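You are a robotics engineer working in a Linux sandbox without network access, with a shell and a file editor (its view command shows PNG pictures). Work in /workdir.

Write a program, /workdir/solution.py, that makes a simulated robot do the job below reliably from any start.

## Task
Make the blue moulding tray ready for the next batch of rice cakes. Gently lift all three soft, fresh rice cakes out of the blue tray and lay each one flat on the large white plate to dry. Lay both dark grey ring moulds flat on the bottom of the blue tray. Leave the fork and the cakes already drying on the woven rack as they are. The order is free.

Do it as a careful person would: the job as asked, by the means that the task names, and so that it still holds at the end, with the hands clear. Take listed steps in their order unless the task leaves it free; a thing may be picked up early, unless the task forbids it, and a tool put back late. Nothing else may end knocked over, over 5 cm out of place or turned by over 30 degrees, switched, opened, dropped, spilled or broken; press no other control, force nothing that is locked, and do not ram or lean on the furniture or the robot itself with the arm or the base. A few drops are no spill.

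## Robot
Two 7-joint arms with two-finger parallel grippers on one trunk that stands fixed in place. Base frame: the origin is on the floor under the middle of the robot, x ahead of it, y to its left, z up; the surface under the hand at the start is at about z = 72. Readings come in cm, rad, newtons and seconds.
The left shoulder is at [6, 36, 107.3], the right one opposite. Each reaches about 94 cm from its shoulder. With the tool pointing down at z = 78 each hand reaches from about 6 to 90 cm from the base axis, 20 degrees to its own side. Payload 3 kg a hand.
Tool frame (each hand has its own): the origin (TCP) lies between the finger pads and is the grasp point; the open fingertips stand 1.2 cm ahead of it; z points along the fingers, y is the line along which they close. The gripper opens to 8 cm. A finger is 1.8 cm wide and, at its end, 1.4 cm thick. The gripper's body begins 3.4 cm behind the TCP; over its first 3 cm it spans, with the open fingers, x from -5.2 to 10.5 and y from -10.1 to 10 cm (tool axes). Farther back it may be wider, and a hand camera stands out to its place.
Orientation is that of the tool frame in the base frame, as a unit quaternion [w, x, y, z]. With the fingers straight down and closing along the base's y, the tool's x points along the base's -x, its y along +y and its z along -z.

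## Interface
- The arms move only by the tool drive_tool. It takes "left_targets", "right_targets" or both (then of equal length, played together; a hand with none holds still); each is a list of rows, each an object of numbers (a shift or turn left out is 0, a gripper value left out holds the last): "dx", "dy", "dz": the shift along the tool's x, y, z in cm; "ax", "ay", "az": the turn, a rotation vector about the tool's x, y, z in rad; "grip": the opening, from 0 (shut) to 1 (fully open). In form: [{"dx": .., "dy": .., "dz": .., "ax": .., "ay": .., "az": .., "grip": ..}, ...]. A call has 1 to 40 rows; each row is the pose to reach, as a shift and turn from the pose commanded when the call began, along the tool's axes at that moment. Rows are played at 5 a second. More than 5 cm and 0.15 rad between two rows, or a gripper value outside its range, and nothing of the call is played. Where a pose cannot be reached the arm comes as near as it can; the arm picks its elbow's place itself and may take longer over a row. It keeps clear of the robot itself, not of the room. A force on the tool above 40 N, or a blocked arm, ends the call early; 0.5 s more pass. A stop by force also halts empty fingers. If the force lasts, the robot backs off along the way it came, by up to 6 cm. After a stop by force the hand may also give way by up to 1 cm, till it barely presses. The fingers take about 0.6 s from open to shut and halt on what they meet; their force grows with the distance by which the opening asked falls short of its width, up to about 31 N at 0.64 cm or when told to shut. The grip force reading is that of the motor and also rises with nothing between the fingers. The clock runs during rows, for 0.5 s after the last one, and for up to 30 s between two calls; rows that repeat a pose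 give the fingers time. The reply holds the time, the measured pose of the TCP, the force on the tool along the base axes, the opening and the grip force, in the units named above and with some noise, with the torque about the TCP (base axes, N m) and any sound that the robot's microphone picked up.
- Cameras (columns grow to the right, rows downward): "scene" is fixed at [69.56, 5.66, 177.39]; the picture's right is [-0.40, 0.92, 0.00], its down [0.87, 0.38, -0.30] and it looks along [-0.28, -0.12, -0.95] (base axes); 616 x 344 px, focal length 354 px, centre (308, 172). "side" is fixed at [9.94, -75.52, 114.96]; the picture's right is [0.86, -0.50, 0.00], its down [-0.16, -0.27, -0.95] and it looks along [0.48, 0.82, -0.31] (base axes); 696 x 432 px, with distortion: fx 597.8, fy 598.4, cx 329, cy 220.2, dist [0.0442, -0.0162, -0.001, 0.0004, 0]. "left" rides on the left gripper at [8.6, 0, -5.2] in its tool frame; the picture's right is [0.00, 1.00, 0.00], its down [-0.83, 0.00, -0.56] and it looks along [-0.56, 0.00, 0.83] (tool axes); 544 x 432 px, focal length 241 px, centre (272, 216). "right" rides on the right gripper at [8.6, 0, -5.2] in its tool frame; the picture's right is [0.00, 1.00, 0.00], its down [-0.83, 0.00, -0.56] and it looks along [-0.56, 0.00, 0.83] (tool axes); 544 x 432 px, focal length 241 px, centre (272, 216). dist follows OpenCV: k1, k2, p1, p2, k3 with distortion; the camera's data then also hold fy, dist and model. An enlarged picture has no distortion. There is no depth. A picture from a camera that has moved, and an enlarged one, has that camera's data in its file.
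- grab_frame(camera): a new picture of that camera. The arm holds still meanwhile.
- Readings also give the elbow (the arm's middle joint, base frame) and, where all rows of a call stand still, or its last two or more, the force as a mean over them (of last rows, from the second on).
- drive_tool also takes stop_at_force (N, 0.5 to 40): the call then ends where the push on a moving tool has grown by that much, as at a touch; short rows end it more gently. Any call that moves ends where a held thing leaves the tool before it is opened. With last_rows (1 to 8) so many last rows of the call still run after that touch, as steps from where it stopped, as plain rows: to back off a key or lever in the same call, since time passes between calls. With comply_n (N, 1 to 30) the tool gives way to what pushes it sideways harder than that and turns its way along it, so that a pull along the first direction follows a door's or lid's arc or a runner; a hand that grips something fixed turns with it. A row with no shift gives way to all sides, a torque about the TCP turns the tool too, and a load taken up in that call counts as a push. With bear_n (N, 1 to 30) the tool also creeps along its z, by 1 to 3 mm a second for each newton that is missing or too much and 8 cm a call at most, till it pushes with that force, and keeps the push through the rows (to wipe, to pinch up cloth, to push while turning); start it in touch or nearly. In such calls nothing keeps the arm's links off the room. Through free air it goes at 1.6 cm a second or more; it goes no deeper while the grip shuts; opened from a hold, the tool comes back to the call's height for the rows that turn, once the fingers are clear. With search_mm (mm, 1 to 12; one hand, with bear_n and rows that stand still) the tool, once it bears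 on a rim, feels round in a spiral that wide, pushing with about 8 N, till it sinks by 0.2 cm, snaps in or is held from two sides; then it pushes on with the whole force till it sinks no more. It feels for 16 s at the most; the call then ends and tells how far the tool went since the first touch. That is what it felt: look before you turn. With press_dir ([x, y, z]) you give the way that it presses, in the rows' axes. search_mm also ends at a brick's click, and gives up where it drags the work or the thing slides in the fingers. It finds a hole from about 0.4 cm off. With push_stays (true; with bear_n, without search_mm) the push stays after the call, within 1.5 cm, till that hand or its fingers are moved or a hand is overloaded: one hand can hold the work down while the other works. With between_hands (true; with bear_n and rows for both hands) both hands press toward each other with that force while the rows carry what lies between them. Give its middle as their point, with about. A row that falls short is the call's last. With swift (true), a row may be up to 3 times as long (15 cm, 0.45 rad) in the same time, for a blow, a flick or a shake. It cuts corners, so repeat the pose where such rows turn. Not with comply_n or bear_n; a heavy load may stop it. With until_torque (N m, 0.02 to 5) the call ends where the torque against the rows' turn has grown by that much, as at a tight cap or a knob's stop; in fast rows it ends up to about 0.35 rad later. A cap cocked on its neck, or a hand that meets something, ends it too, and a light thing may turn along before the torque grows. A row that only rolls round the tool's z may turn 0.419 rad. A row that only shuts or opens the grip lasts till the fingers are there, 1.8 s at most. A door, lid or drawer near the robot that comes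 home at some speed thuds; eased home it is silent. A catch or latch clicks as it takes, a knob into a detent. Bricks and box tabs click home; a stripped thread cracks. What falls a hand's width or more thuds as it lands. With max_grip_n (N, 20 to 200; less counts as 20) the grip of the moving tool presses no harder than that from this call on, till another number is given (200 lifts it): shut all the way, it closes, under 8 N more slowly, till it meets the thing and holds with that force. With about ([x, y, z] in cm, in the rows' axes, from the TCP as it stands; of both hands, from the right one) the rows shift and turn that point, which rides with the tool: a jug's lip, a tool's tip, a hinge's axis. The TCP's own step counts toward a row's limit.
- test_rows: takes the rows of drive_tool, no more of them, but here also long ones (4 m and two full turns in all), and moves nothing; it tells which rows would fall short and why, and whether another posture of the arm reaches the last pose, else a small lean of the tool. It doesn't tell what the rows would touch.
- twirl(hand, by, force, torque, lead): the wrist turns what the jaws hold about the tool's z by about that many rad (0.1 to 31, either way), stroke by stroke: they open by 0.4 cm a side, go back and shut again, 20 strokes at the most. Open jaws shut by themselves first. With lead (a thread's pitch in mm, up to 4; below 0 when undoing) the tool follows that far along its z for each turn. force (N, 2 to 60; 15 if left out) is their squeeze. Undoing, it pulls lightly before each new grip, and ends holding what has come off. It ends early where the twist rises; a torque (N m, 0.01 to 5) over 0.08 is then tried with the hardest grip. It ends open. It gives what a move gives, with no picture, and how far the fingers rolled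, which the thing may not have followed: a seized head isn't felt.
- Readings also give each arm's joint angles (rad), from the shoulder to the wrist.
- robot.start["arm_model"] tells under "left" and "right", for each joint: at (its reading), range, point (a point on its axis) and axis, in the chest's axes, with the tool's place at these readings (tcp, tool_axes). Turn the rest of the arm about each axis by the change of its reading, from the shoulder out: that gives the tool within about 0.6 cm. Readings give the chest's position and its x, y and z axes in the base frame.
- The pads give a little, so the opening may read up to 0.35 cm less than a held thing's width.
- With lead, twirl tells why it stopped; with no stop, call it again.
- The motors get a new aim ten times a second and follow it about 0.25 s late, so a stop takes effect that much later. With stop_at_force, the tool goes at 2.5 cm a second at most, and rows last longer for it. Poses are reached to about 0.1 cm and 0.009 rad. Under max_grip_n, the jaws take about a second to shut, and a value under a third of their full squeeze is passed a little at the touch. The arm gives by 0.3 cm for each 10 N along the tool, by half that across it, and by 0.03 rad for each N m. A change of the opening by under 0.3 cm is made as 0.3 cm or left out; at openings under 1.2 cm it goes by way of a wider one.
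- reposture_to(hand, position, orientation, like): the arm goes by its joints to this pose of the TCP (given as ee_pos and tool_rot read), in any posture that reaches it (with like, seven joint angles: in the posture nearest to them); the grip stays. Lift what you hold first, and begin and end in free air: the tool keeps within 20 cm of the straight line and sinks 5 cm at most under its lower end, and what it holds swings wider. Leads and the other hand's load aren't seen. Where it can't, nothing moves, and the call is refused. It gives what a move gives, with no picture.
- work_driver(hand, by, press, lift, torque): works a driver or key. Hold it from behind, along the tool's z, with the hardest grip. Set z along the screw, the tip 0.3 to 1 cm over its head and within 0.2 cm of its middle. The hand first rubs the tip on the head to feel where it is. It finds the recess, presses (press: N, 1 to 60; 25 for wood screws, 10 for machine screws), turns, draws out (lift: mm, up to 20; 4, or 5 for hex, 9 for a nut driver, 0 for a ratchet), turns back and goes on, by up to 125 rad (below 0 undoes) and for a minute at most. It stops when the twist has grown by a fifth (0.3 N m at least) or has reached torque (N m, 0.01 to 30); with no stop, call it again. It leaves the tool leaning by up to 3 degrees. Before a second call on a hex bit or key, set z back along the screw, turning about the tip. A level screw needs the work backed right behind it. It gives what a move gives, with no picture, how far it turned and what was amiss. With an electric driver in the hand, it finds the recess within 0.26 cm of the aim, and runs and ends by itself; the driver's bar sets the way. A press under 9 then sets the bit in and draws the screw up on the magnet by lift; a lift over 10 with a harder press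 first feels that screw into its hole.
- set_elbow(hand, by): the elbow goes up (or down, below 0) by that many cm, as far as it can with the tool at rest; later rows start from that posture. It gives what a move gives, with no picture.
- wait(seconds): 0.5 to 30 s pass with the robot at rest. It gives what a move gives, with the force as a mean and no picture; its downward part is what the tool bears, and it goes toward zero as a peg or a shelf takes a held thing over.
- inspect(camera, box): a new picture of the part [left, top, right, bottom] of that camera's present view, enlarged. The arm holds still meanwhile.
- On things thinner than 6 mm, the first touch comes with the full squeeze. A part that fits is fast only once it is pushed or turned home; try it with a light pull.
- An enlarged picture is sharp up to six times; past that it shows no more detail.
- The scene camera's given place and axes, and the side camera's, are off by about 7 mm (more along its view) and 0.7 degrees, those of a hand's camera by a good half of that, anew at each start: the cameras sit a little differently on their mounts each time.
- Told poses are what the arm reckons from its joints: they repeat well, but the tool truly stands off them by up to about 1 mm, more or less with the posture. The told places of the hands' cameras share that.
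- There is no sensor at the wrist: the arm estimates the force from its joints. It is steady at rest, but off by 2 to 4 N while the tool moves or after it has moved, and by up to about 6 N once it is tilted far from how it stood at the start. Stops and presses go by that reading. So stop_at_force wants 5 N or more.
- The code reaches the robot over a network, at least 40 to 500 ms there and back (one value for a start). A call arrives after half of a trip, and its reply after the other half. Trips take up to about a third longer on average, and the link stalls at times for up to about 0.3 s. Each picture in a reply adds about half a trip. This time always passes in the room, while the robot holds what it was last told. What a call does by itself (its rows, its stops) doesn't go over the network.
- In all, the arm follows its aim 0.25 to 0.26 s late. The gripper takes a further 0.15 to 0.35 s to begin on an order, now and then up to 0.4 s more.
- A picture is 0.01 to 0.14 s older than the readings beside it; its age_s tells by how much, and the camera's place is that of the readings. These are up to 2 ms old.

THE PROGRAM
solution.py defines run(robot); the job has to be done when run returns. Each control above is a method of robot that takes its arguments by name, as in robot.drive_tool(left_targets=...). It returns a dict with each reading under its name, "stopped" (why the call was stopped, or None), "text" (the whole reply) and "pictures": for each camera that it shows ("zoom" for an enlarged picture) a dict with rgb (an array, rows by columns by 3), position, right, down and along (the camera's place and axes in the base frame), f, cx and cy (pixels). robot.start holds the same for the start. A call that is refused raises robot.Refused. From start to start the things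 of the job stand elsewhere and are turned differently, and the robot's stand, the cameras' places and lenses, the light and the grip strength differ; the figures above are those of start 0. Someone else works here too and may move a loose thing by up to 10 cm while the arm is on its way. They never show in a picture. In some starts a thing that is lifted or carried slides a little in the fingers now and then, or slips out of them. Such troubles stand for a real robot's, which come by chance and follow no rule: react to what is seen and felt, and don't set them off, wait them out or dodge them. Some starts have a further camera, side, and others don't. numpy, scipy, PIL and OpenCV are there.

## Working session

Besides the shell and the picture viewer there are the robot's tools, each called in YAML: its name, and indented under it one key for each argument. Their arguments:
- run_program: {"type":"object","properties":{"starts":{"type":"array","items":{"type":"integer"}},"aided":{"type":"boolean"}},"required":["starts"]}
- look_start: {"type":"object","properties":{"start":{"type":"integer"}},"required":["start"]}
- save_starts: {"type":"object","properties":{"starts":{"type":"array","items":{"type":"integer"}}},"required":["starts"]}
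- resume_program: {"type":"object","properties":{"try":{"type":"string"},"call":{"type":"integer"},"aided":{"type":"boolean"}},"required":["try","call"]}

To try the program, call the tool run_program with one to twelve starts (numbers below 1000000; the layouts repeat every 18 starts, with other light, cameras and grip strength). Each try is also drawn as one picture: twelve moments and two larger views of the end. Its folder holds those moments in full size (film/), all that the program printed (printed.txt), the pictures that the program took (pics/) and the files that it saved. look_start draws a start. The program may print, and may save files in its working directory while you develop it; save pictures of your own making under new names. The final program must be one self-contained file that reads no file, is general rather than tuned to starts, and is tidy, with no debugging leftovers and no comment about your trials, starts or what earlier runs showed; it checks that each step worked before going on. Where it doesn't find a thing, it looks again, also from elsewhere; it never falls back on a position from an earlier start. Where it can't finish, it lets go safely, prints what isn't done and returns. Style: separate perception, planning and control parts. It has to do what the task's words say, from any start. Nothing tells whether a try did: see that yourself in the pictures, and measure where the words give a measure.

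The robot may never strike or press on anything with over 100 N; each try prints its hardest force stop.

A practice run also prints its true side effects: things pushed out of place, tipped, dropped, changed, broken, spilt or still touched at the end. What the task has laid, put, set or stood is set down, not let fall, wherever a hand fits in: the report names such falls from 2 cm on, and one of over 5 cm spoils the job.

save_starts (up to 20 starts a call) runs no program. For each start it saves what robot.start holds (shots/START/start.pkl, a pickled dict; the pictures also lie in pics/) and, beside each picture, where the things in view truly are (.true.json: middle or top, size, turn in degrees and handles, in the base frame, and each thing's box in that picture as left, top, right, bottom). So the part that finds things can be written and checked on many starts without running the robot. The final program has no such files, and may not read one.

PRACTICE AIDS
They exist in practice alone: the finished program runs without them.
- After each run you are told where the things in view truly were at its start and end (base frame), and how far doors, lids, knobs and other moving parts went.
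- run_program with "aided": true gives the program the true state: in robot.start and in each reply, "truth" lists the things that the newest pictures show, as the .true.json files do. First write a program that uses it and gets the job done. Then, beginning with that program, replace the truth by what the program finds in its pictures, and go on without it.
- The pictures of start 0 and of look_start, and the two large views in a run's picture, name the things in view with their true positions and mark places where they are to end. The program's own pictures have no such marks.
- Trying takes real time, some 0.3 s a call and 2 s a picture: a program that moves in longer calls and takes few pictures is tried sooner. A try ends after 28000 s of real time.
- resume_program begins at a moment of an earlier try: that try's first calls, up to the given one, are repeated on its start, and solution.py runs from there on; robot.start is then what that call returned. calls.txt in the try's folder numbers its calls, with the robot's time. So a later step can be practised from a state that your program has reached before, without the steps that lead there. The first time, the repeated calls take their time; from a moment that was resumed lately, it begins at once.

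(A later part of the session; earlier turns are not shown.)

```bash
cd /workdir && cat src/a_head.py src/b_perception.py
```

```text
"""Move the three fresh rice cakes from the blue tray to the white plate, then lay the two
ring moulds in the tray.

Lengths are in cm, angles in rad, places in the robot's base frame. The parts are:
perception (pictures to things), planning (things to hand poses), control (hand poses to
robot calls) and the job, which surveys, moves one thing and surveys again till all is done.
"""
from dataclasses import dataclass, field, replace
from itertools import combinations, product
from typing import Optional

import cv2
import numpy as np
from scipy.optimize import minimize
from scipy.spatial.transform import Rotation


@dataclass(frozen=True)
class Kind:
    """A kind of thing to be moved. Its outline shows at the height of its waist. Approach and
    release are openings of the hand; gap is the room left under the fingers as they let go."""
    name: str
    count: int
    destination: str
    radius: float
    height: float
    waist: float
    approach: float
    release: float
    gap: float


CAKE = Kind("rice cake", 3, "plate", radius=2.5, height=1.7, waist=0.65,
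            approach=6.4, release=5.3, gap=0.5)
RING = Kind("ring mould", 2, "tray", radius=2.95, height=1.2, waist=0.6,
            approach=7.4, release=7.0, gap=0.2)
RING_WALL = 0.35
# A cake is too soft to be felt, so it is held by a set opening that only just carries it.
CAKE_HOLD = 4.1

# What the things lie on.
RACK_Z = 72.0
PLATE_RADIUS, PLATE_WELL, PLATE_SHOULDER = 13.55, 6.7, 8.8
PLATE_FLOOR_Z, PLATE_SHOULDER_Z, PLATE_RIM_Z = 72.8, 74.25, 74.8
TRAY_HALF, TRAY_CORNER = np.array([18.15, 14.0]), 3.0
TRAY_FLOOR_Z, TRAY_RIM_Z = 72.35, 77.25
TRAY_RIM_WIDTH, TRAY_WALL_INSET = 1.3, 3.2

# The robot. The hand's measures are in its tool frame.
SIDES = {"left": 1, "right": -1}
SHOULDER = np.array([6.0, 36.0, 107.3])
WRIST_REACH, WRIST_BACK, WRIST_ASIDE = (26.0, 71.3), 20.73, 8.8
WRIST_TURN, WRIST_TURN_MIDDLE = 2.65, np.pi / 4
FULL_OPENING = 8.0
CAMERA_PLACE = np.array([8.645, 0.0, -5.22])
CAMERA_AXES = np.array([[0.0, 1.0, 0.0], [-0.8271, 0.0, -0.562], [-0.562, 0.0, 0.8271]])


class StepFailed(Exception):
    """A step did not have its effect. The job looks again and goes on from what it sees."""


def unit(angle):
    return np.stack([np.cos(angle), np.sin(angle)], -1)


def circle(count):
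    return unit(np.arange(count) * 2 * np.pi / count)


def grid(centre, half, step):
    ticks = np.arange(-half, half + step / 2, step)
    return np.stack(np.meshgrid(centre[0] + ticks, centre[1] + ticks, indexing="ij"), -1)


def at_height(xy, z):
    xy = np.asarray(xy, float)
    return np.concatenate([xy, np.broadcast_to(z, xy.shape[:-1])[..., None]], -1)


def distance(a, b):
    """Horizontal distance."""
    return np.linalg.norm(np.asarray(a)[..., :2] - np.asarray(b)[..., :2], axis=-1)


@dataclass
class Tray:
    xy: np.ndarray
    yaw: float
    rim_z = TRAY_RIM_Z
    floor_inset = TRAY_WALL_INSET

    @property
    def axes(self):
        return np.array([unit(self.yaw), unit(self.yaw + np.pi / 2)])

    def inset(self, xy):
        """How far points lie inside the outer edge (below 0: outside)."""
        beyond = np.abs((np.asarray(xy) - self.xy) @ self.axes.T) - (TRAY_HALF - TRAY_CORNER)
        return (TRAY_CORNER - np.linalg.norm(np.maximum(beyond, 0), axis=-1)
                - np.minimum(beyond.max(-1), 0))

    def height(self, xy):
        return np.interp(self.inset(xy), [TRAY_RIM_WIDTH, TRAY_WALL_INSET],
                         [TRAY_RIM_Z, TRAY_FLOOR_Z])

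    def outline(self):
        """Points along the four straight outer edges, and their outward normals."""
        points, normals = [], []
        for axis, sign in product((0, 1), (1, -1)):
            length = TRAY_HALF[1 - axis] - TRAY_CORNER
            for along in np.arange(-length, length, 0.7):
                normals.append(sign * self.axes[axis])
                points.append(self.xy + normals[-1] * TRAY_HALF[axis]
                              + along * self.axes[1 - axis])
        return np.array(points), np.array(normals)


@dataclass
class Plate:
    xy: np.ndarray
    rim_z = PLATE_RIM_Z
    floor_inset = PLATE_RADIUS - PLATE_WELL

    def inset(self, xy):
        """How far points lie inside the outer edge (below 0: outside)."""
        return PLATE_RADIUS - distance(xy, self.xy)

    def height(self, xy):
        return np.interp(distance(xy, self.xy), [PLATE_WELL, PLATE_SHOULDER, PLATE_RADIUS],
                         [PLATE_FLOOR_Z, PLATE_SHOULDER_Z, PLATE_RIM_Z])


@dataclass(eq=False)
class Thing:
    """A cake or a ring on a support ("tray", "plate" or "rack"), whose height there is ground.
    Its match is the share of its outline that was seen."""
    kind: Kind
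    support: str
    xy: np.ndarray
    ground: float
    match: float = 0.0

    def among(self, things):
        """Whether one of these things lies at the same place."""
        return any(distance(self.xy, other.xy) < 2 for other in things)


@dataclass
class Scene:
    """What is known of the work place. Dishes are the tray and the plate, by name. Clutter holds,
    for each support, top points of what lies there and is to be left alone."""
    dishes: dict = field(default_factory=dict)
    things: list = field(default_factory=list)
    clutter: dict = field(default_factory=dict)

    def of_kind(self, kind):
        return [thing for thing in self.things if thing.kind is kind]

    def on(self, support):
        return [thing for thing in self.things if thing.support == support]

    def ground(self, support, xy):
        return RACK_Z if support == "rack" else float(self.dishes[support].height(xy))

    def add(self, things):
        """Take in newly seen things; each replaces what was known at its place."""
        self.things = things + [old for old in self.things if not old.among(things)]

    def keep_best_seen(self):
        """Keep no more things of each kind than there are."""
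        self.things = [thing for kind in (CAKE, RING) for thing in
                       sorted(self.of_kind(kind), key=lambda thing: -thing.match)[:kind.count]]

    def clear(self, support):
        self.things = [thing for thing in self.things if thing.support != support]
        self.clutter.pop(support, None)


# ---------------------------------------------------------------------------- perception

def blur(image, sigma):
    return cv2.GaussianBlur(image.astype(np.float32), (0, 0), sigma)


def disc(radius, step):
    return cv2.getStructuringElement(cv2.MORPH_ELLIPSE, (2 * round(radius / step) + 1,) * 2)


def lookup(image, pixels):
    """Interpolated values of an image at pixel places given in an array of rows by columns."""
    return cv2.remap(image, (pixels - 0.5).astype(np.float32), None, cv2.INTER_LINEAR)


def tool_pixels(picture, points, mount_error):
    """Where points of the tool frame show in a hand camera's picture."""
    local = (points - CAMERA_PLACE - mount_error) @ CAMERA_AXES.T
    return picture["f"] * local[..., :2] / local[..., 2:] + [picture["cx"], picture["cy"]]


def measure_mount_error(picture, opening):
    """How far the camera truly sits from its told place, from the outline of the dark finger
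    pads. Gives the shift in the tool frame and the quality of the match."""
    inner, outer = opening / 2 + 0.05, opening / 2 + 0.94
    shoulder, front, back, low, high = opening / 2 + 0.82, 0.88, -0.82, 0.93, -0.59
    edges = np.array([[(front, outer, low), (front, outer, high)],
                      [(front, shoulder, high), (back, shoulder, high)],
                      [(front, inner, low), (front, outer, low)],
                      [(back, shoulder, high), (back, inner, high)]])
    edges = np.concatenate([edges, edges * [1, -1, 1]])
    pads = np.repeat([[front, opening / 2 + 0.5, high], [front, -opening / 2 - 0.5, high]], 4, 0)
    ends = tool_pixels(picture, edges, 0)
    normals = (ends[:, 1] - ends[:, 0])[:, ::-1] * [-1, 1]
    normals /= np.linalg.norm(normals, axis=1, keepdims=True)
    normals *= np.sign(((ends[:, 0] - tool_pixels(picture, pads, 0)) * normals).sum(1))[:, None]
    shares = np.linspace(0.12, 0.88, 10)[:, None]
    points = (edges[:, :1] + shares * (edges[:, 1:] - edges[:, :1])).reshape(-1, 3)
    normals = np.repeat(normals, len(shares), 0)
    light = np.log(blur(picture["rgb"].max(2), 0.8) + 10)

    def match(shifts, gap, gain):
        pixels = tool_pixels(picture, points, shifts[:, None])
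        rise = lookup(light, pixels + gap * normals) - lookup(light, pixels - gap * normals)
        return np.tanh(gain * rise).mean(1)

    ticks = np.arange(-1.4, 1.41, 0.1)
    shifts = np.array(list(product(ticks, ticks, ticks)))
    rough = shifts[np.argmax(match(shifts, 2.5, 2.0))]
    fine = minimize(lambda shift: -match(shift[None], 1.2, 0.7)[0], rough, method="Nelder-Mead",
                    options={"initial_simplex": rough + 0.04 * np.eye(4, 3), "xatol": 0.003})
    return fine.x, -fine.fun


class View:
    """A hand camera's picture, as feature images that are read at points of the room."""

    def __init__(self, picture, mount_error, opening, holding=False):
        self.picture, self.mount_error = picture, mount_error
        self.axes = np.array([picture["right"], picture["down"], picture["along"]], float)
        self.position = picture["position"] + (CAMERA_AXES @ mount_error) @ self.axes
        red, green, blue = np.moveaxis(np.log(blur(picture["rgb"], 1.0) + 12), 2, 0)
        self.light = np.log(blur(picture["rgb"].mean(2), 0.6) + 12)
        self.blue = np.minimum(green, blue) - red - 3 * np.maximum(green - blue - 0.08, 0)
        self.green = green - np.maximum(red, blue)
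        self.cool = blue - red
        self.white = np.minimum(np.minimum(red, green), blue)
        self.uncovered = self._uncovered(opening, holding)

    def _uncovered(self, opening, holding):
        """The part of the picture that neither the hand nor its load hides."""
        mask = np.zeros(self.light.shape, np.uint8)
        mask[2:int(0.915 * len(mask)), 2:-2] = 1
        levels = [(1.3, 1.1, -0.2, 1.7), (-0.8, 1.1, -0.2, 1.8), (-3.5, 1.5, 0.6, 3.2)]
        solids = [[(x * half, side * (opening / 2 + y), z)
                   for z, half, *span in pair for x in (1, -1) for y in span]
                  for side in (1, -1) for pair in (levels[:2], levels[1:])]
        if holding:
            solids.append(np.concatenate([at_height(3.3 * circle(16), z) for z in (-0.7, 2.0)]))
        for solid in solids:
            pixels = tool_pixels(self.picture, np.array(solid), self.mount_error)
            cv2.fillConvexPoly(mask, cv2.convexHull(np.round(pixels).astype(np.int32)), 0)
        return mask

    def pixels(self, points):
        local = (points - self.position) @ self.axes.T
        pixels = self.picture["f"] * local[..., :2] / np.maximum(local[..., 2:], 1e-3)
        return np.clip(pixels + [self.picture["cx"], self.picture["cy"]], 0, self.light.shape[::-1])

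    def sees(self, points):
        """Which points of the room are in sight."""
        columns, rows = np.moveaxis(self.pixels(points).astype(int), -1, 0)
        return np.pad(self.uncovered, (0, 1))[rows, columns] > 0

    def read(self, feature, xy, z):
        """A feature's values at points (rows by columns) of height z, and which are in sight."""
        points = at_height(xy, z)
        return lookup(feature, self.pixels(points)), self.sees(points)

    def slant(self, xy, z):
        """Sideways run of the line of sight for each cm of height."""
        return (xy - self.position[:2]) / (self.position[2] - z)

    def footprint(self, half, step):
        """A grid over the piece of the work top that the camera looks at."""
        ahead = self.axes[2] - 0.2 * self.axes[1]
        return grid((self.position + ahead * (RACK_Z - self.position[2]) / ahead[2])[:2], half, step)

    def scale(self, xy, z):
        """Pixels for each cm at a place."""
        return self.picture["f"] / max((at_height(xy, z) - self.position) @ self.axes[2], 5.0)

    def grain(self, xy, z):
        """Feature image of rice-grain texture at the scale that it has at this place."""
        scale = self.scale(xy, z)
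        return blur(np.abs(self.light - blur(self.light, 0.2 * scale)), 0.18 * scale)


def edge_offsets(view, feature, points, normals, z, reach, least):
    """Where the feature falls most steeply along each normal, and whether it falls by least.
    Also tells which of these lines are in sight."""
    steps = np.linspace(-reach, reach, 41)
    values, seen = view.read(feature, points[:, None] + steps[:, None] * normals[:, None], z)
    values = cv2.blur(values, (3, 1))
    fall = np.maximum(values[:, :-4] - values[:, 4:], 0)
    near_peak = np.abs(np.arange(fall.shape[1]) - fall.argmax(1)[:, None]) <= 3
    weights = fall ** 2 * near_peak + 1e-12
    offsets = (weights * steps[2:-2]).sum(1) / weights.sum(1)
    seen = seen.all(1)
    return offsets, seen & (fall.max(1) > least), seen


def robust_solve(terms, offsets, found, tolerance, stiffness=0.01):
    """Least squares that ignores stray offsets. Gives the solution and the rows that agree."""
    weights = found.astype(float)
    damping = np.diag(np.broadcast_to(stiffness, terms.shape[1]))
    for scale in (8, 4, 2, 1.4, 1, 1):
        solution = np.linalg.solve(terms.T * weights @ terms + damping, terms.T * weights @ offsets)
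        misses = offsets - terms @ solution
        weights = found / (1 + (misses / (scale * tolerance)) ** 2) ** 2
    return solution, found & (np.abs(misses) < 2 * tolerance)


def shifted(values, radius, count, step):
    """Copies of a map that hold the values found at this radius, one for each direction."""
    return np.array([np.roll(values, tuple(-np.round(radius * way / step).astype(int)), (0, 1))
                     for way in circle(count)])


def peaks(score, xy, least, spacing):
    """Places of the highest scores, best first, at least a spacing apart."""
    score, places = score.copy(), []
    while score.max() > least:
        places.append(xy[np.unravel_index(score.argmax(), score.shape)])
        score[distance(xy, places[-1]) < spacing] = least
    return places


def track_tray(view, tray):
    """The tray's pose refined on its edges, or None if the edges in sight are not there."""
    for span in (1.5, 0.8):
        points, normals = tray.outline()
        offsets, found, seen = edge_offsets(view, view.blue, points, normals, TRAY_RIM_Z, span, 0.05)
        arms = points - tray.xy
        turn = (arms[:, 0] * normals[:, 1] - arms[:, 1] * normals[:, 0]) / 10
        rise = (view.slant(points, TRAY_RIM_Z) * normals).sum(1)
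        change, agree = robust_solve(np.column_stack([normals, turn, rise]), offsets, found, 0.15,
                                     [2.0, 2.0, 2.0, 5.0])
        if agree.sum() < max(0.6 * seen.sum(), 8):
            return None
        tray = Tray(tray.xy + change[:2], tray.yaw + change[2] / 10)
    return tray


def find_tray(view):
    """The tray: a blue rectangle of the right size, wholly in sight."""
    step = 0.3
    xy = view.footprint(50, step)
    blue, seen = view.read(view.blue, xy, TRAY_RIM_Z)
    mask = cv2.morphologyEx(((blue > 0.3) & seen).astype(np.uint8), cv2.MORPH_OPEN, np.ones((3, 3)))
    count, labels, stats, _ = cv2.connectedComponentsWithStats(mask)
    if count < 2:
        return None
    patch = xy[labels == 1 + stats[1:, cv2.CC_STAT_AREA].argmax()].astype(np.float32)
    centre, size, degrees = cv2.minAreaRect(patch)
    if np.abs(np.sort(size)[::-1] - 2 * TRAY_HALF).max() > 2.5:
        return None
    return track_tray(view, Tray(np.array(centre), np.radians(degrees + 90 * (size[1] > size[0]))))


def track_plate(view, plate):
    """The plate's place refined on its outline, or None if the outline is not there."""
    normals = circle(96)
    for span in (1.5, 1.0):
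        points = plate.xy + PLATE_RADIUS * normals
        offsets, found, seen = edge_offsets(view, view.white, points, normals, PLATE_RIM_Z, span, 0.06)
        rise = (view.slant(points, PLATE_RIM_Z) * normals).sum(1)
        change, agree = robust_solve(np.column_stack([normals, rise]), offsets, found, 0.2,
                                     [0.3, 0.3, 0.5])
        if agree.sum() < max(0.6 * seen.sum(), 20) or abs(change[2]) > 1.2:
            return None
        plate = Plate(plate.xy + change[:2])
    return plate


def find_plate(view):
    """The plate: a disc of the right size that is whiter than what lies round it."""
    step = 0.5
    xy = view.footprint(60, step)
    white, seen = view.read(view.white, xy, PLATE_RIM_Z)
    inner, outer = (shifted(white, PLATE_RADIUS + d, 48, step) for d in (-0.9, 0.9))
    both = np.logical_and(*(shifted(seen, PLATE_RADIUS + d, 48, step) for d in (-0.9, 0.9)))
    score = (np.tanh((inner - outer) / 0.3) * both).sum(0) / np.maximum(both.sum(0), 22)
    plates = (track_plate(view, Plate(place)) for place in peaks(score, xy, 0.5, 4)[:3])
    return next(filter(None, plates), None)


FIND_DISH = {"tray": find_tray, "plate": find_plate}


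def support_map(view, scene, support, step):
    """A grid over a support, the height of its ground, and the cells that show that support."""
    if support == "rack":
        xy, ground = view.footprint(min(50, 1.6 * (view.position[2] - RACK_Z)), step), RACK_Z
    else:
        centre = scene.dishes[support].xy
        xy, ground = grid(centre, 22, step), scene.ground(support, centre)
    level = ground + 0.7
    shows = view.sees(at_height(xy, level))
    for name, dish in scene.dishes.items():
        inset = dish.inset(xy - view.slant(xy, level) * (dish.rim_z - level))
        shows &= inset > 0.7 if name == support else (inset < -0.3) | (support == "tray")
    return xy, ground, shows


def cake_feature(view, support, place, z):
    """The feature in which rice stands out from this support, and by how much at least."""
    if support == "tray":
        return -view.blue, 0.3
    if support == "plate":
        warm = -blur(view.cool, 0.15 * view.scale(place, z))
        return np.log(view.grain(place, z) + 0.004) + 8 * warm, 1.4
    return blur(view.white + 2 * view.cool, 1.5), 0.3


def ring_feature(view, support):
    """The feature in which a ring stands out from this support, and by how much at least."""
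    if support == "tray":
        return -view.blue, 0.12
    if support == "plate":
        return -view.white, 0.3
    return view.cool, 0.05


def rice_mask(view, scene, support, step):
    """A grid over a support and the cells that stand out from it as rice does."""
    xy, ground, shows = support_map(view, scene, support, step)
    if not shows.any():
        return xy, shows
    feature, contrast = cake_feature(view, support, xy[shows].mean(0), ground)
    level = ground + CAKE.waist
    values = view.read(feature, xy, level)[0]
    if support == "rack":
        grain = blur(view.read(view.grain(xy[shows].mean(0), ground), xy, level)[0], 0.8 / step)
        shows &= grain > 0.3 * np.percentile(grain[shows], 85)
        shows &= view.read(view.green, xy, level)[0] < 0.08
    return xy, shows & (values > np.percentile(values[shows], 35) + contrast)


def refine(view, scene, kind, support, xy):
    """A thing measured on its outline near a place, or None if no such outline is there."""
    level = scene.ground(support, xy) + kind.waist
    if kind is CAKE:
        feature, contrast = cake_feature(view, support, xy, level)
        half_height, least, enough = 0.35, 0.12 * contrast, 0.6
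    else:
        feature, contrast = ring_feature(view, support)
        half_height, least, enough = RING.height / 2, 0.4 * contrast, 0.45
    normals = circle(48)
    oval = unit(2 * np.arctan2(normals[:, 1], normals[:, 0]))
    terms = np.column_stack([normals, np.ones(len(normals)), oval])
    for span in (1.0, 0.7, 0.7):
        smear = half_height * np.abs(normals @ view.slant(xy, level))
        points = xy + (kind.radius + smear)[:, None] * normals
        offsets, found, _ = edge_offsets(view, feature, points, normals, level, span, least)
        change, agree = robust_solve(terms, offsets, found, 0.18, [0.1, 0.1, 0.3, 2.0, 2.0])
        xy = xy + change[:2]
    if agree.mean() < enough:
        return None
    return Thing(kind, support, xy, scene.ground(support, xy), agree.mean())


def cake_places(view, scene, support):
    """Middles of discs of rice."""
    step = 0.15
    xy, mask = rice_mask(view, scene, support, step)
    mask = (blur(mask, 0.25 / step) > 0.5).astype(np.uint8)
    depth = step * cv2.distanceTransform(mask, cv2.DIST_L2, 5)
    return peaks(np.where(depth < 4.5, blur(depth, 2), 0), xy, 1.4, 3.6)


def ring_places(view, scene, support):
    """Middles of grey circles that differ from the support both inside and outside."""
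    step = 0.2
    xy, ground, shows = support_map(view, scene, support, step)
    feature, contrast = ring_feature(view, support)
    level = ground + RING.waist
    values = blur(view.read(feature, xy, level)[0], 0.6)
    shows &= view.read(view.green, xy, level)[0] < 0.12
    radius = RING.radius - RING_WALL / 2
    wall, inner, outer = (shifted(values, radius + d, 20, step) for d in (0, -1.1, 1.1))
    standing_out = np.where(shifted(shows, radius, 20, step), wall - np.maximum(inner, outer), 0)
    return peaks(np.sort(standing_out, axis=0)[5:12].mean(0), xy, contrast, 4)


def find_things(view, scene, kind, support):
    """The things of one kind that a view shows on a support, the best seen first."""
    places = (cake_places if kind is CAKE else ring_places)(view, scene, support)
    candidates = filter(None, (refine(view, scene, kind, support, place) for place in places))
    things = []
    for thing in sorted(candidates, key=lambda thing: -thing.match):
        if all(distance(thing.xy, other.xy) > 1.4 * kind.radius for other in things):
            things.append(thing)
    return things


def find_clutter(view, scene, support):
    """Top points of what else lies on a support: the fork, or the drying cakes."""
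    step = 0.25
    if support == "plate":
        return np.zeros((0, 3))
    if support == "tray":
        xy, ground, shows = support_map(view, scene, support, step)
        blue = view.read(view.blue, xy, ground + 0.6)[0]
        mask = shows & (blue < 0.75 * cv2.morphologyEx(blue, cv2.MORPH_CLOSE, np.ones((17, 17))))
    else:
        xy, mask = rice_mask(view, scene, support, step)
        mask, ground = cv2.morphologyEx((blur(mask, 1.5) > 0.5).astype(np.uint8), cv2.MORPH_OPEN,
                                        disc(1.6, step)) > 0, RACK_Z
    for thing in scene.things:
        outside = distance(xy, thing.xy) - thing.kind.radius
        mask &= (outside > 0.6) | ((outside < -RING_WALL - 0.8) & (thing.kind is RING))
    _, labels, stats, _ = cv2.connectedComponentsWithStats(mask.astype(np.uint8))
    mask &= stats[labels, cv2.CC_STAT_AREA] * step ** 2 > 1.2
    return at_height(xy[mask], ground + 1.5)


def observe(view, scene, support, kinds, close=False):
    """Add what a view shows on a support to the scene. Gives the things seen. From close by the
    drying cakes lie in the hand's shadow, so they are kept as they were known."""
    things = [thing for kind in kinds for thing in find_things(view, scene, kind, support)]
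    scene.add(things)
    if not (close and support == "rack"):
        clutter, known = find_clutter(view, scene, support), scene.clutter.get(support, [])
        if len(known):
            clutter = np.concatenate([clutter, known[~view.sees(known)]])
        scene.clutter[support] = clutter
    return things


def read_scene(views):
    """The scene that some views show."""
    scene = Scene()
    for name, find in FIND_DISH.items():
        dish = next(filter(None, map(find, views)), None)
        if dish:
            scene.dishes[name] = dish
    for view in views:
        for name in scene.dishes:
            observe(view, scene, name, (CAKE, RING))
        observe(view, scene, "rack", [RING])
    scene.keep_best_seen()
    return scene


def add_stray_cakes(views, scene, drying):
    """Add fresh cakes that have fallen onto the rack on the way from the tray to the plate.
    Drying holds the points of the cakes that were on the rack at the outset."""
    way = np.linspace(scene.dishes["tray"].xy, scene.dishes["plate"].xy, 20)
    strays = [cake for view in views for cake in find_things(view, scene, CAKE, "rack")
              if distance(way, cake.xy).min() < PLATE_RADIUS + CAKE.radius
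              and (distance(drying, cake.xy) > CAKE.radius).all()]
    for cake in sorted(strays, key=lambda cake: -cake.match):
        if len(scene.of_kind(CAKE)) < CAKE.count and not cake.among(scene.things):
            scene.add([cake])
            clutter = scene.clutter["rack"]
            scene.clutter["rack"] = clutter[distance(clutter, cake.xy) > CAKE.radius + 1]


def missing(scene):
    """The names of what the job needs and the scene lacks."""
    return ([name for name in FIND_DISH if name not in scene.dishes]
            + [kind.name for kind in (CAKE, RING) if len(scene.of_kind(kind)) < kind.count])


def tray_stays(view, tray):
    """Whether, seen from close by, the blue ends where the tray's edge should be."""
    step = 0.5
    xy = grid(view.position, 22, step)
    blue, seen = view.read(view.blue, xy, TRAY_RIM_Z)
    slant = view.slant(xy, TRAY_RIM_Z)
    margin = 0.7 + 0.4 * np.linalg.norm(slant, axis=-1)
    at_rim, at_floor = tray.inset(xy), tray.inset(xy + slant * (TRAY_RIM_Z - TRAY_FLOOR_Z))
    lacking = (at_rim > margin) & (at_floor < TRAY_WALL_INSET) & (blue < 0.15)
    excess = (at_rim < -margin) & (at_floor < 0) & (blue > 0.3)
    LOG("tray_stays", (seen & lacking).sum() * step ** 2, (seen & excess).sum() * step ** 2)  # DEV
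    return (seen & (lacking | excess)).sum() * step ** 2 < 8


def plate_stays(view, plate):
    """Whether, seen from close by, the plate's outline is about where it should be."""
    seen = track_plate(view, plate)
    return seen is not None and distance(seen.xy, plate.xy) < 1.4


DISH_STAYS = {"tray": tray_stays, "plate": plate_stays}


def held_patch(view, rows, columns):
    """The part of a view round the top of a cake between the fingers."""
    column, row = tool_pixels(view.picture, np.array([0.4, 0, 0.1]), view.mount_error).astype(int)
    return blur(view.light, 1.0)[row - rows:row + rows, column - columns:column + columns]


def shows_rice(view):
    """Whether grains of rice are seen between the fingers."""
    patch = held_patch(view, 20, 30)
    LOG("grain", round(float(np.median(np.abs(patch - blur(patch, 5)))), 4))  # DEV
    return np.median(np.abs(patch - blur(patch, 5))) > 0.015


def cake_slide(before, after):
    """How far the pattern of grains between the fingers has slid from one view to the next."""
    likeness = cv2.matchTemplate(held_patch(after, 50, 45), held_patch(before, 20, 30),
                                 cv2.TM_CCOEFF_NORMED)
    shift = np.unravel_index(likeness.argmax(), likeness.shape) - np.array(likeness.shape) // 2
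    pixels_per_cm = before.picture["f"] * CAMERA_PLACE[0] / (CAMERA_PLACE @ CAMERA_PLACE)
    LOG("NCC", round(float(likeness.max()), 2), shift)  # DEV
    return np.linalg.norm(shift) / pixels_per_cm
```

```bash
cd /workdir && cat src/c_planning.py src/d_control.py
```

```text
# ------------------------------------------------------------------------------ planning

CARRY_Z, SURVEY_Z = 80.8, 112.0
TILTS = [(0, 0.025), (0, -0.025)] + [(pitch, 0) for pitch in np.arange(-0.7, 0.35, 0.1)]
CROWDING_COSTS = {0.2: 12.0, 0.6: 2.5, 1.0: 1.0, 1.6: 0.4}
HIGHEST_COST, NO_PLACE_COST = 16.0, 150.0


@dataclass
class Pose:
    """A pose of the TCP. Its angles are heading, pitch and roll. With all three 0 the fingers
    point down and the camera looks ahead; a pitch below 0 raises the camera."""
    position: np.ndarray
    angles: np.ndarray

    def raised(self, by):
        return Pose(self.position + [0, 0, by], self.angles)

    def aloft(self):
        """The pose itself, or straight above it at the height at which things are carried."""
        return self.raised(max(CARRY_Z - self.position[2], 0))


def rotation(angles):
    return Rotation.from_euler("ZYX", np.multiply(angles, [1, -1, 1])).as_matrix() * [-1, 1, -1]


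def shoulder(side):
    return SHOULDER * [1, SIDES[side], 1]


def middle_heading(side, position):
    """The heading in the middle of the range through which the wrist can turn at a place."""
    offset = position - shoulder(side)
    return np.arctan2(offset[..., 1], offset[..., 0]) - SIDES[side] * WRIST_TURN_MIDDLE


def reachable(side, position, angles):
    along = rotation(angles)[..., 2]
    offset = position - shoulder(side)
    aside = offset - along * (offset * along).sum(-1, keepdims=True)
    aside /= np.linalg.norm(aside, axis=-1, keepdims=True)
    stretch = np.linalg.norm(offset - WRIST_BACK * along - WRIST_ASIDE * aside, axis=-1)
    return ((WRIST_REACH[0] < stretch) & (stretch < WRIST_REACH[1])
            & (np.abs(angles[..., 0] - middle_heading(side, position)) < WRIST_TURN))


def camera_pose(xy, pitch):
    """The pose that puts the hand's camera high above a place."""
    angles = np.array([0.0, pitch, 0.0])
    return Pose(at_height(xy, SURVEY_Z) - rotation(angles) @ CAMERA_PLACE, angles)


def park_pose(side):
    return Pose(np.array([45.0, 45.0 * SIDES[side], 105.0]), np.zeros(3))


def hand_outline(narrow, wide):
    """Points on the underside of the hand, with the fingers anywhere between two openings."""
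    def slab(x_range, y_range, z, step):
        ticks = [np.linspace(low, high, int(np.ceil((high - low) / step)) + 1)
                 for low, high in (x_range, y_range)]
        return at_height(list(product(*ticks)), z)

    finger = np.concatenate([slab((-half, half), (narrow / 2, wide / 2 + thickness), z, step)
                             for z, half, thickness, step in
                             ((1.2, 0.9, 1.4, 0.5), (-0.4, 1.0, 1.9, 1.0), (-1.9, 1.3, 2.6, 1.0))])
    body = [slab((-2.0, 2.0), (-9.6, 9.6), -3.45, 1.0), slab((-3.2, 3.2), (-10.1, 10.1), -4.5, 2.0),
            slab((-5.2, -3.2), (-5.0, 5.0), -4.5, 1.2), slab((3.2, 10.3), (-2.5, 2.5), -4.9, 1.2)]
    return np.concatenate([finger, finger * [1, -1, 1], *body])


class Terrain:
    """A height map of all that the hand could meet round a place."""
    HALF, STEP = 30, 0.2

    def __init__(self, scene, centre, without=None):
        xy = grid(centre, self.HALF, self.STEP)
        self.corner = xy[0, 0]
        height = np.full(xy.shape[:2], RACK_Z)
        for dish in scene.dishes.values():
            height = np.maximum(height, np.where(dish.inset(xy) > 0, dish.height(xy), 0))
        for thing in scene.things:
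            if thing is not without:
                covered = distance(xy, thing.xy) < thing.kind.radius
                height[covered] = np.maximum(height[covered], thing.ground + thing.kind.height)
        for points in scene.clutter.values():
            np.maximum.at(height, self._cells(points), points[:, 2])
        self.widened = {margin: cv2.dilate(height, disc(margin, self.STEP))
                        for margin in CROWDING_COSTS}

    def _cells(self, points):
        cells = np.round((points[..., :2] - self.corner) / self.STEP).astype(int)
        cells = np.clip(cells, 0, round(2 * self.HALF / self.STEP))
        return cells[..., 0], cells[..., 1]

    def crowding(self, points):
        """For each set of points, a cost that grows as they come near to anything."""
        cells = self._cells(points)
        return sum(cost * np.clip((self.widened[margin][cells] - points[..., 2]).max(-1) / 0.3, 0, 1)
                   for margin, cost in CROWDING_COSTS.items())


@dataclass(frozen=True)
class Stance:
    """How the fingers stand round a thing: their range of openings, how far ahead of the TCP its
    middle lies, and the gaps under the fingertips that will do, each with a cost."""
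    openings: tuple
    depth: float
    gaps: dict


def grasp_stance(kind):
    return Stance((2 * kind.radius, kind.approach), 0.55, {0.02: 0.0, 0.37: 6.3})


def release_stance(kind):
    return Stance((kind.release - 1.2, kind.release), 1.3,
                  {kind.gap + more: 5 * more for more in (0.0, 0.4, 0.8, 1.3)})


class HandPlanner:
    """Chooses how the hand of one side stands with its fingers round a place. It prefers room,
    and angles like the given ones. Balks are earlier poses that could not be taken; their
    headings are shunned."""

    def __init__(self, side, terrain, stance, like, balks):
        self.side, self.terrain, self.balks = side, terrain, balks
        options = np.array([(heading, *tilt, *gap) for heading, tilt, gap in
                            product(np.arange(-4.5, 4.6, 0.15), TILTS, stance.gaps.items())])
        changes = np.abs(options[:, :3] - like)
        costs = changes @ [0.12, 5.0, 120.0] + 2.0 * (changes[:, 1] > 0.05) + options[:, 4]
        order = np.argsort(costs)
        self.angles, self.costs = options[order, :3], costs[order]
        turns = rotation(self.angles)
        self.outlines = hand_outline(*stance.openings) @ turns.transpose(0, 2, 1)
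        self.offsets = -stance.depth * turns[..., 2]
        self.offsets[:, 2] = options[order, 3] - self.outlines[..., 2].min(1)

    def best(self, xy, ground):
        """The cheapest pose and its cost; None and infinity where there is none."""
        positions = at_height(xy, ground) + self.offsets
        costs = self.costs.copy()
        for balk in self.balks:
            if distance(balk.position, xy) < 2:
                costs += 4 * (np.abs(np.sin(self.angles[:, 0] - balk.angles[0])) < 0.4)
        options = np.flatnonzero(reachable(self.side, positions, self.angles))
        pose, least = None, HIGHEST_COST
        for batch in np.split(options, range(60, len(options), 60)):
            if not len(batch) or self.costs[batch[0]] >= least:
                break
            totals = costs[batch] + self.terrain.crowding(self.outlines[batch] + positions[batch, None])
            if totals.min() < least:
                chosen = batch[totals.argmin()]
                pose, least = Pose(positions[chosen], self.angles[chosen]), totals.min()
        return pose, least if pose else np.inf


def plan_grasp(scene, thing, side, heading, balks):
    """The pose in which to take a thing, and its cost."""
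    terrain = Terrain(scene, thing.xy, without=thing)
    planner = HandPlanner(side, terrain, grasp_stance(thing.kind), (heading, 0, 0), balks)
    return planner.best(thing.xy, thing.ground)


def spot_options(scene, kind):
    """Places in the destination where a thing could lie flat, and a cost for each."""
    dish = scene.dishes[kind.destination]
    if kind is CAKE:
        radii = np.array([2.0, 3.7, 4.2, 4.7])
        spots = (dish.xy + radii[:, None, None] * circle(24)).reshape(-1, 2)
        return spots, np.repeat([1.0, 0.0, 0.5, 3.0], 24)
    spots = dish.xy + grid((0, 0), 10, 2.5).reshape(-1, 2) @ dish.axes
    spots = spots[dish.inset(spots) > dish.floor_inset + kind.radius + 1.0]
    return spots, 0.05 * distance(spots, dish.xy)


def gap_cost(gap):
    """The cost of a gap between a laid thing and its neighbour."""
    return np.interp(gap, [0.1, 0.2, 0.6, 1.3, 3.0], [2 * NO_PLACE_COST, 12.0, 3.0, 0.3, 0.0])


def plan_set_down(scene, kind, side, like, balks):
    """The pose in which to lay a thing down so that room is left for those still to come."""
    dish, laid = scene.dishes[kind.destination], scene.on(kind.destination)
    spots, costs = spot_options(scene, kind)
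    for thing in laid:
        costs = costs + gap_cost(distance(spots, thing.xy) - kind.radius - thing.kind.radius)
    clutter = scene.clutter.get(kind.destination, [])
    if len(clutter):
        costs = costs + gap_cost(distance(spots[:, None], clutter).min(1) - kind.radius - 0.3)
    spots, costs = spots[costs < HIGHEST_COST], costs[costs < HIGHEST_COST]
    planner = HandPlanner(side, Terrain(scene, dish.xy), release_stance(kind), like, balks)
    plans = [planner.best(spot, scene.ground(kind.destination, spot)) for spot in spots]
    costs = costs + [cost for _, cost in plans]
    if not np.isfinite(costs).any():
        raise StepFailed(f"no free place in reach for a {kind.name}")
    costs = np.minimum(costs, NO_PLACE_COST)
    to_come = np.clip(kind.count - sum(thing.kind is kind for thing in laid), 1, len(spots))
    sets = np.array(list(combinations(range(len(spots)), to_come)))
    totals = costs[sets].sum(1)
    for first, second in combinations(sets.T, 2):
        totals += gap_cost(distance(spots[first], spots[second]) - 2 * kind.radius)
    chosen = [plans[index][0] for index in sets[totals.argmin()] if plans[index][0]]
    return min(chosen, key=lambda pose: (pose.angles[1], -distance(pose.position, shoulder(side))))


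def lies_well(scene, thing):
    """Whether a thing lies on the level floor of its destination, and on nothing else."""
    if thing.support != thing.kind.destination:
        return False
    dish, radius = scene.dishes[thing.support], thing.kind.radius
    overhang = 1.2 if thing.kind is CAKE else 0.2
    return (dish.inset(thing.xy) > dish.floor_inset + radius - overhang
            and (distance(scene.clutter[thing.support], thing.xy) > radius).all()
            and all(distance(thing.xy, other.xy) > 0.85 * (radius + other.kind.radius)
                    for other in scene.on(thing.support) if other is not thing))


def nearer_side(*places):
    return min(SIDES, key=lambda side: distance(np.array(places), shoulder(side)).max())


def eased_path(poses, step, turn):
    """Poses along straight legs that start and end gently, at most step and turn apart."""
    knots = np.array([[*pose.position, *pose.angles] for pose in poses])
    legs = np.diff(knots, axis=0)
    efforts = np.maximum(np.linalg.norm(legs[:, :3], axis=1) / step,
                         np.abs(legs[:, 3:]).sum(1) / turn)
    marks = np.concatenate([[0], np.cumsum(efforts + 1e-6)])
    speeds = np.ones(int(np.ceil(marks[-1])) + 3)
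    for count, share in enumerate((0.25, 0.5, 0.75)[:len(speeds) // 2]):
        speeds[[count, -1 - count]] = share
    samples = np.cumsum(speeds) * marks[-1] / speeds.sum()
    rows = np.column_stack([np.interp(samples, marks, column) for column in knots.T])
    return [Pose(row[:3], row[3:]) for row in rows]


# ------------------------------------------------------------------------------- control

FREE, LOADED, CAREFUL, CREEP = (4.0, 0.13), (1.8, 0.1), (0.5, 0.03), (0.15, 0.03)
ROWS_PER_CALL, TURN_PER_CALL = 40, 2.6
TOUCH_FORCE, BUMP_FORCE, GRIP_FORCE = 5, 10, 20


class Arm:
    """One arm with its gripper and its camera. Paces are (cm, rad) for each row."""

    def __init__(self, robot, side):
        self.robot, self.side, self.readings = robot, side, robot.start
        self.mount_errors = []
        self.load = None

    @property
    def pose(self):
        position = np.array(self.readings[f"{self.side}_ee_pos"], float)
        turn = Rotation.from_quat(np.roll(self.readings[f"{self.side}_tool_rot"], -1)).as_matrix()
        angles = Rotation.from_matrix(turn * [-1, 1, -1]).as_euler("ZYX") * [1, -1, 1]
        middle = middle_heading(self.side, position)
        angles[0] = middle + (angles[0] - middle + np.pi) % (2 * np.pi) - np.pi
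        return Pose(position, angles)

    @property
    def opening(self):
        return self.readings[f"{self.side}_width"]

    def look(self):
        picture = self.robot.grab_frame(camera=self.side)["pictures"][self.side]
        if self.opening > FULL_OPENING - 0.15 and len(self.mount_errors) < 4:
            self.mount_errors.append(measure_mount_error(picture, FULL_OPENING))
        mount_error = max(self.mount_errors, key=lambda entry: entry[1], default=[np.zeros(3)])[0]
        return View(picture, mount_error, self.opening, self.load is not None)

    def _drive(self, rows, **options):
        self.readings = self.robot.drive_tool(**{f"{self.side}_targets": rows}, **options)
        return not self.readings["stopped"]

    def follow(self, poses, pace, **options):
        """Go through the poses. False if the robot ended the move early."""
        path = eased_path([self.pose, *poses], *pace)
        while path:
            start, rows = self.pose, []
            into_tool = rotation(start.angles).T
            while path and len(rows) < ROWS_PER_CALL and (
                    not rows or np.abs(path[0].angles - start.angles).sum() < TURN_PER_CALL):
                pose = path.pop(0)
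                shift = into_tool @ (pose.position - start.position)
                turn = Rotation.from_matrix(into_tool @ rotation(pose.angles)).as_rotvec()
                rows.append(dict(zip(("dx", "dy", "dz", "ax", "ay", "az"), map(float, [*shift, *turn]))))
            if not self._drive(rows, **options):
                return False
        return True

    def travel(self, goal):
        """Go to a pose in free air, over all that stands on the work top. Whether it got there."""
        return (self.follow([self.pose.aloft(), goal.aloft()], LOADED if self.load else FREE)
                and np.linalg.norm(self.pose.position - goal.aloft().position) < 1.0)

    def rise(self, by):
        return self.follow([self.pose.raised(by)], CAREFUL)

    def descend(self, goal, beyond, tolerance):
        """Lower the hand to a pose, or by so much beyond it, unless it touches something first.
        False if that happened more than the tolerance above the pose."""
        self.follow([goal.raised(tolerance + 0.6)], CAREFUL, stop_at_force=BUMP_FORCE)
        for _ in range(2):
            self.follow([goal.raised(-beyond)], CREEP, stop_at_force=TOUCH_FORCE)
            if self.pose.position[2] < goal.position[2] + tolerance:
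                return True
        return False

    def set_opening(self, width, **options):
        for _ in range(2):
            self._drive([{"grip": width / FULL_OPENING}], **options)
            if width == 0 or abs(self.opening - width) < 0.2:
                return
```

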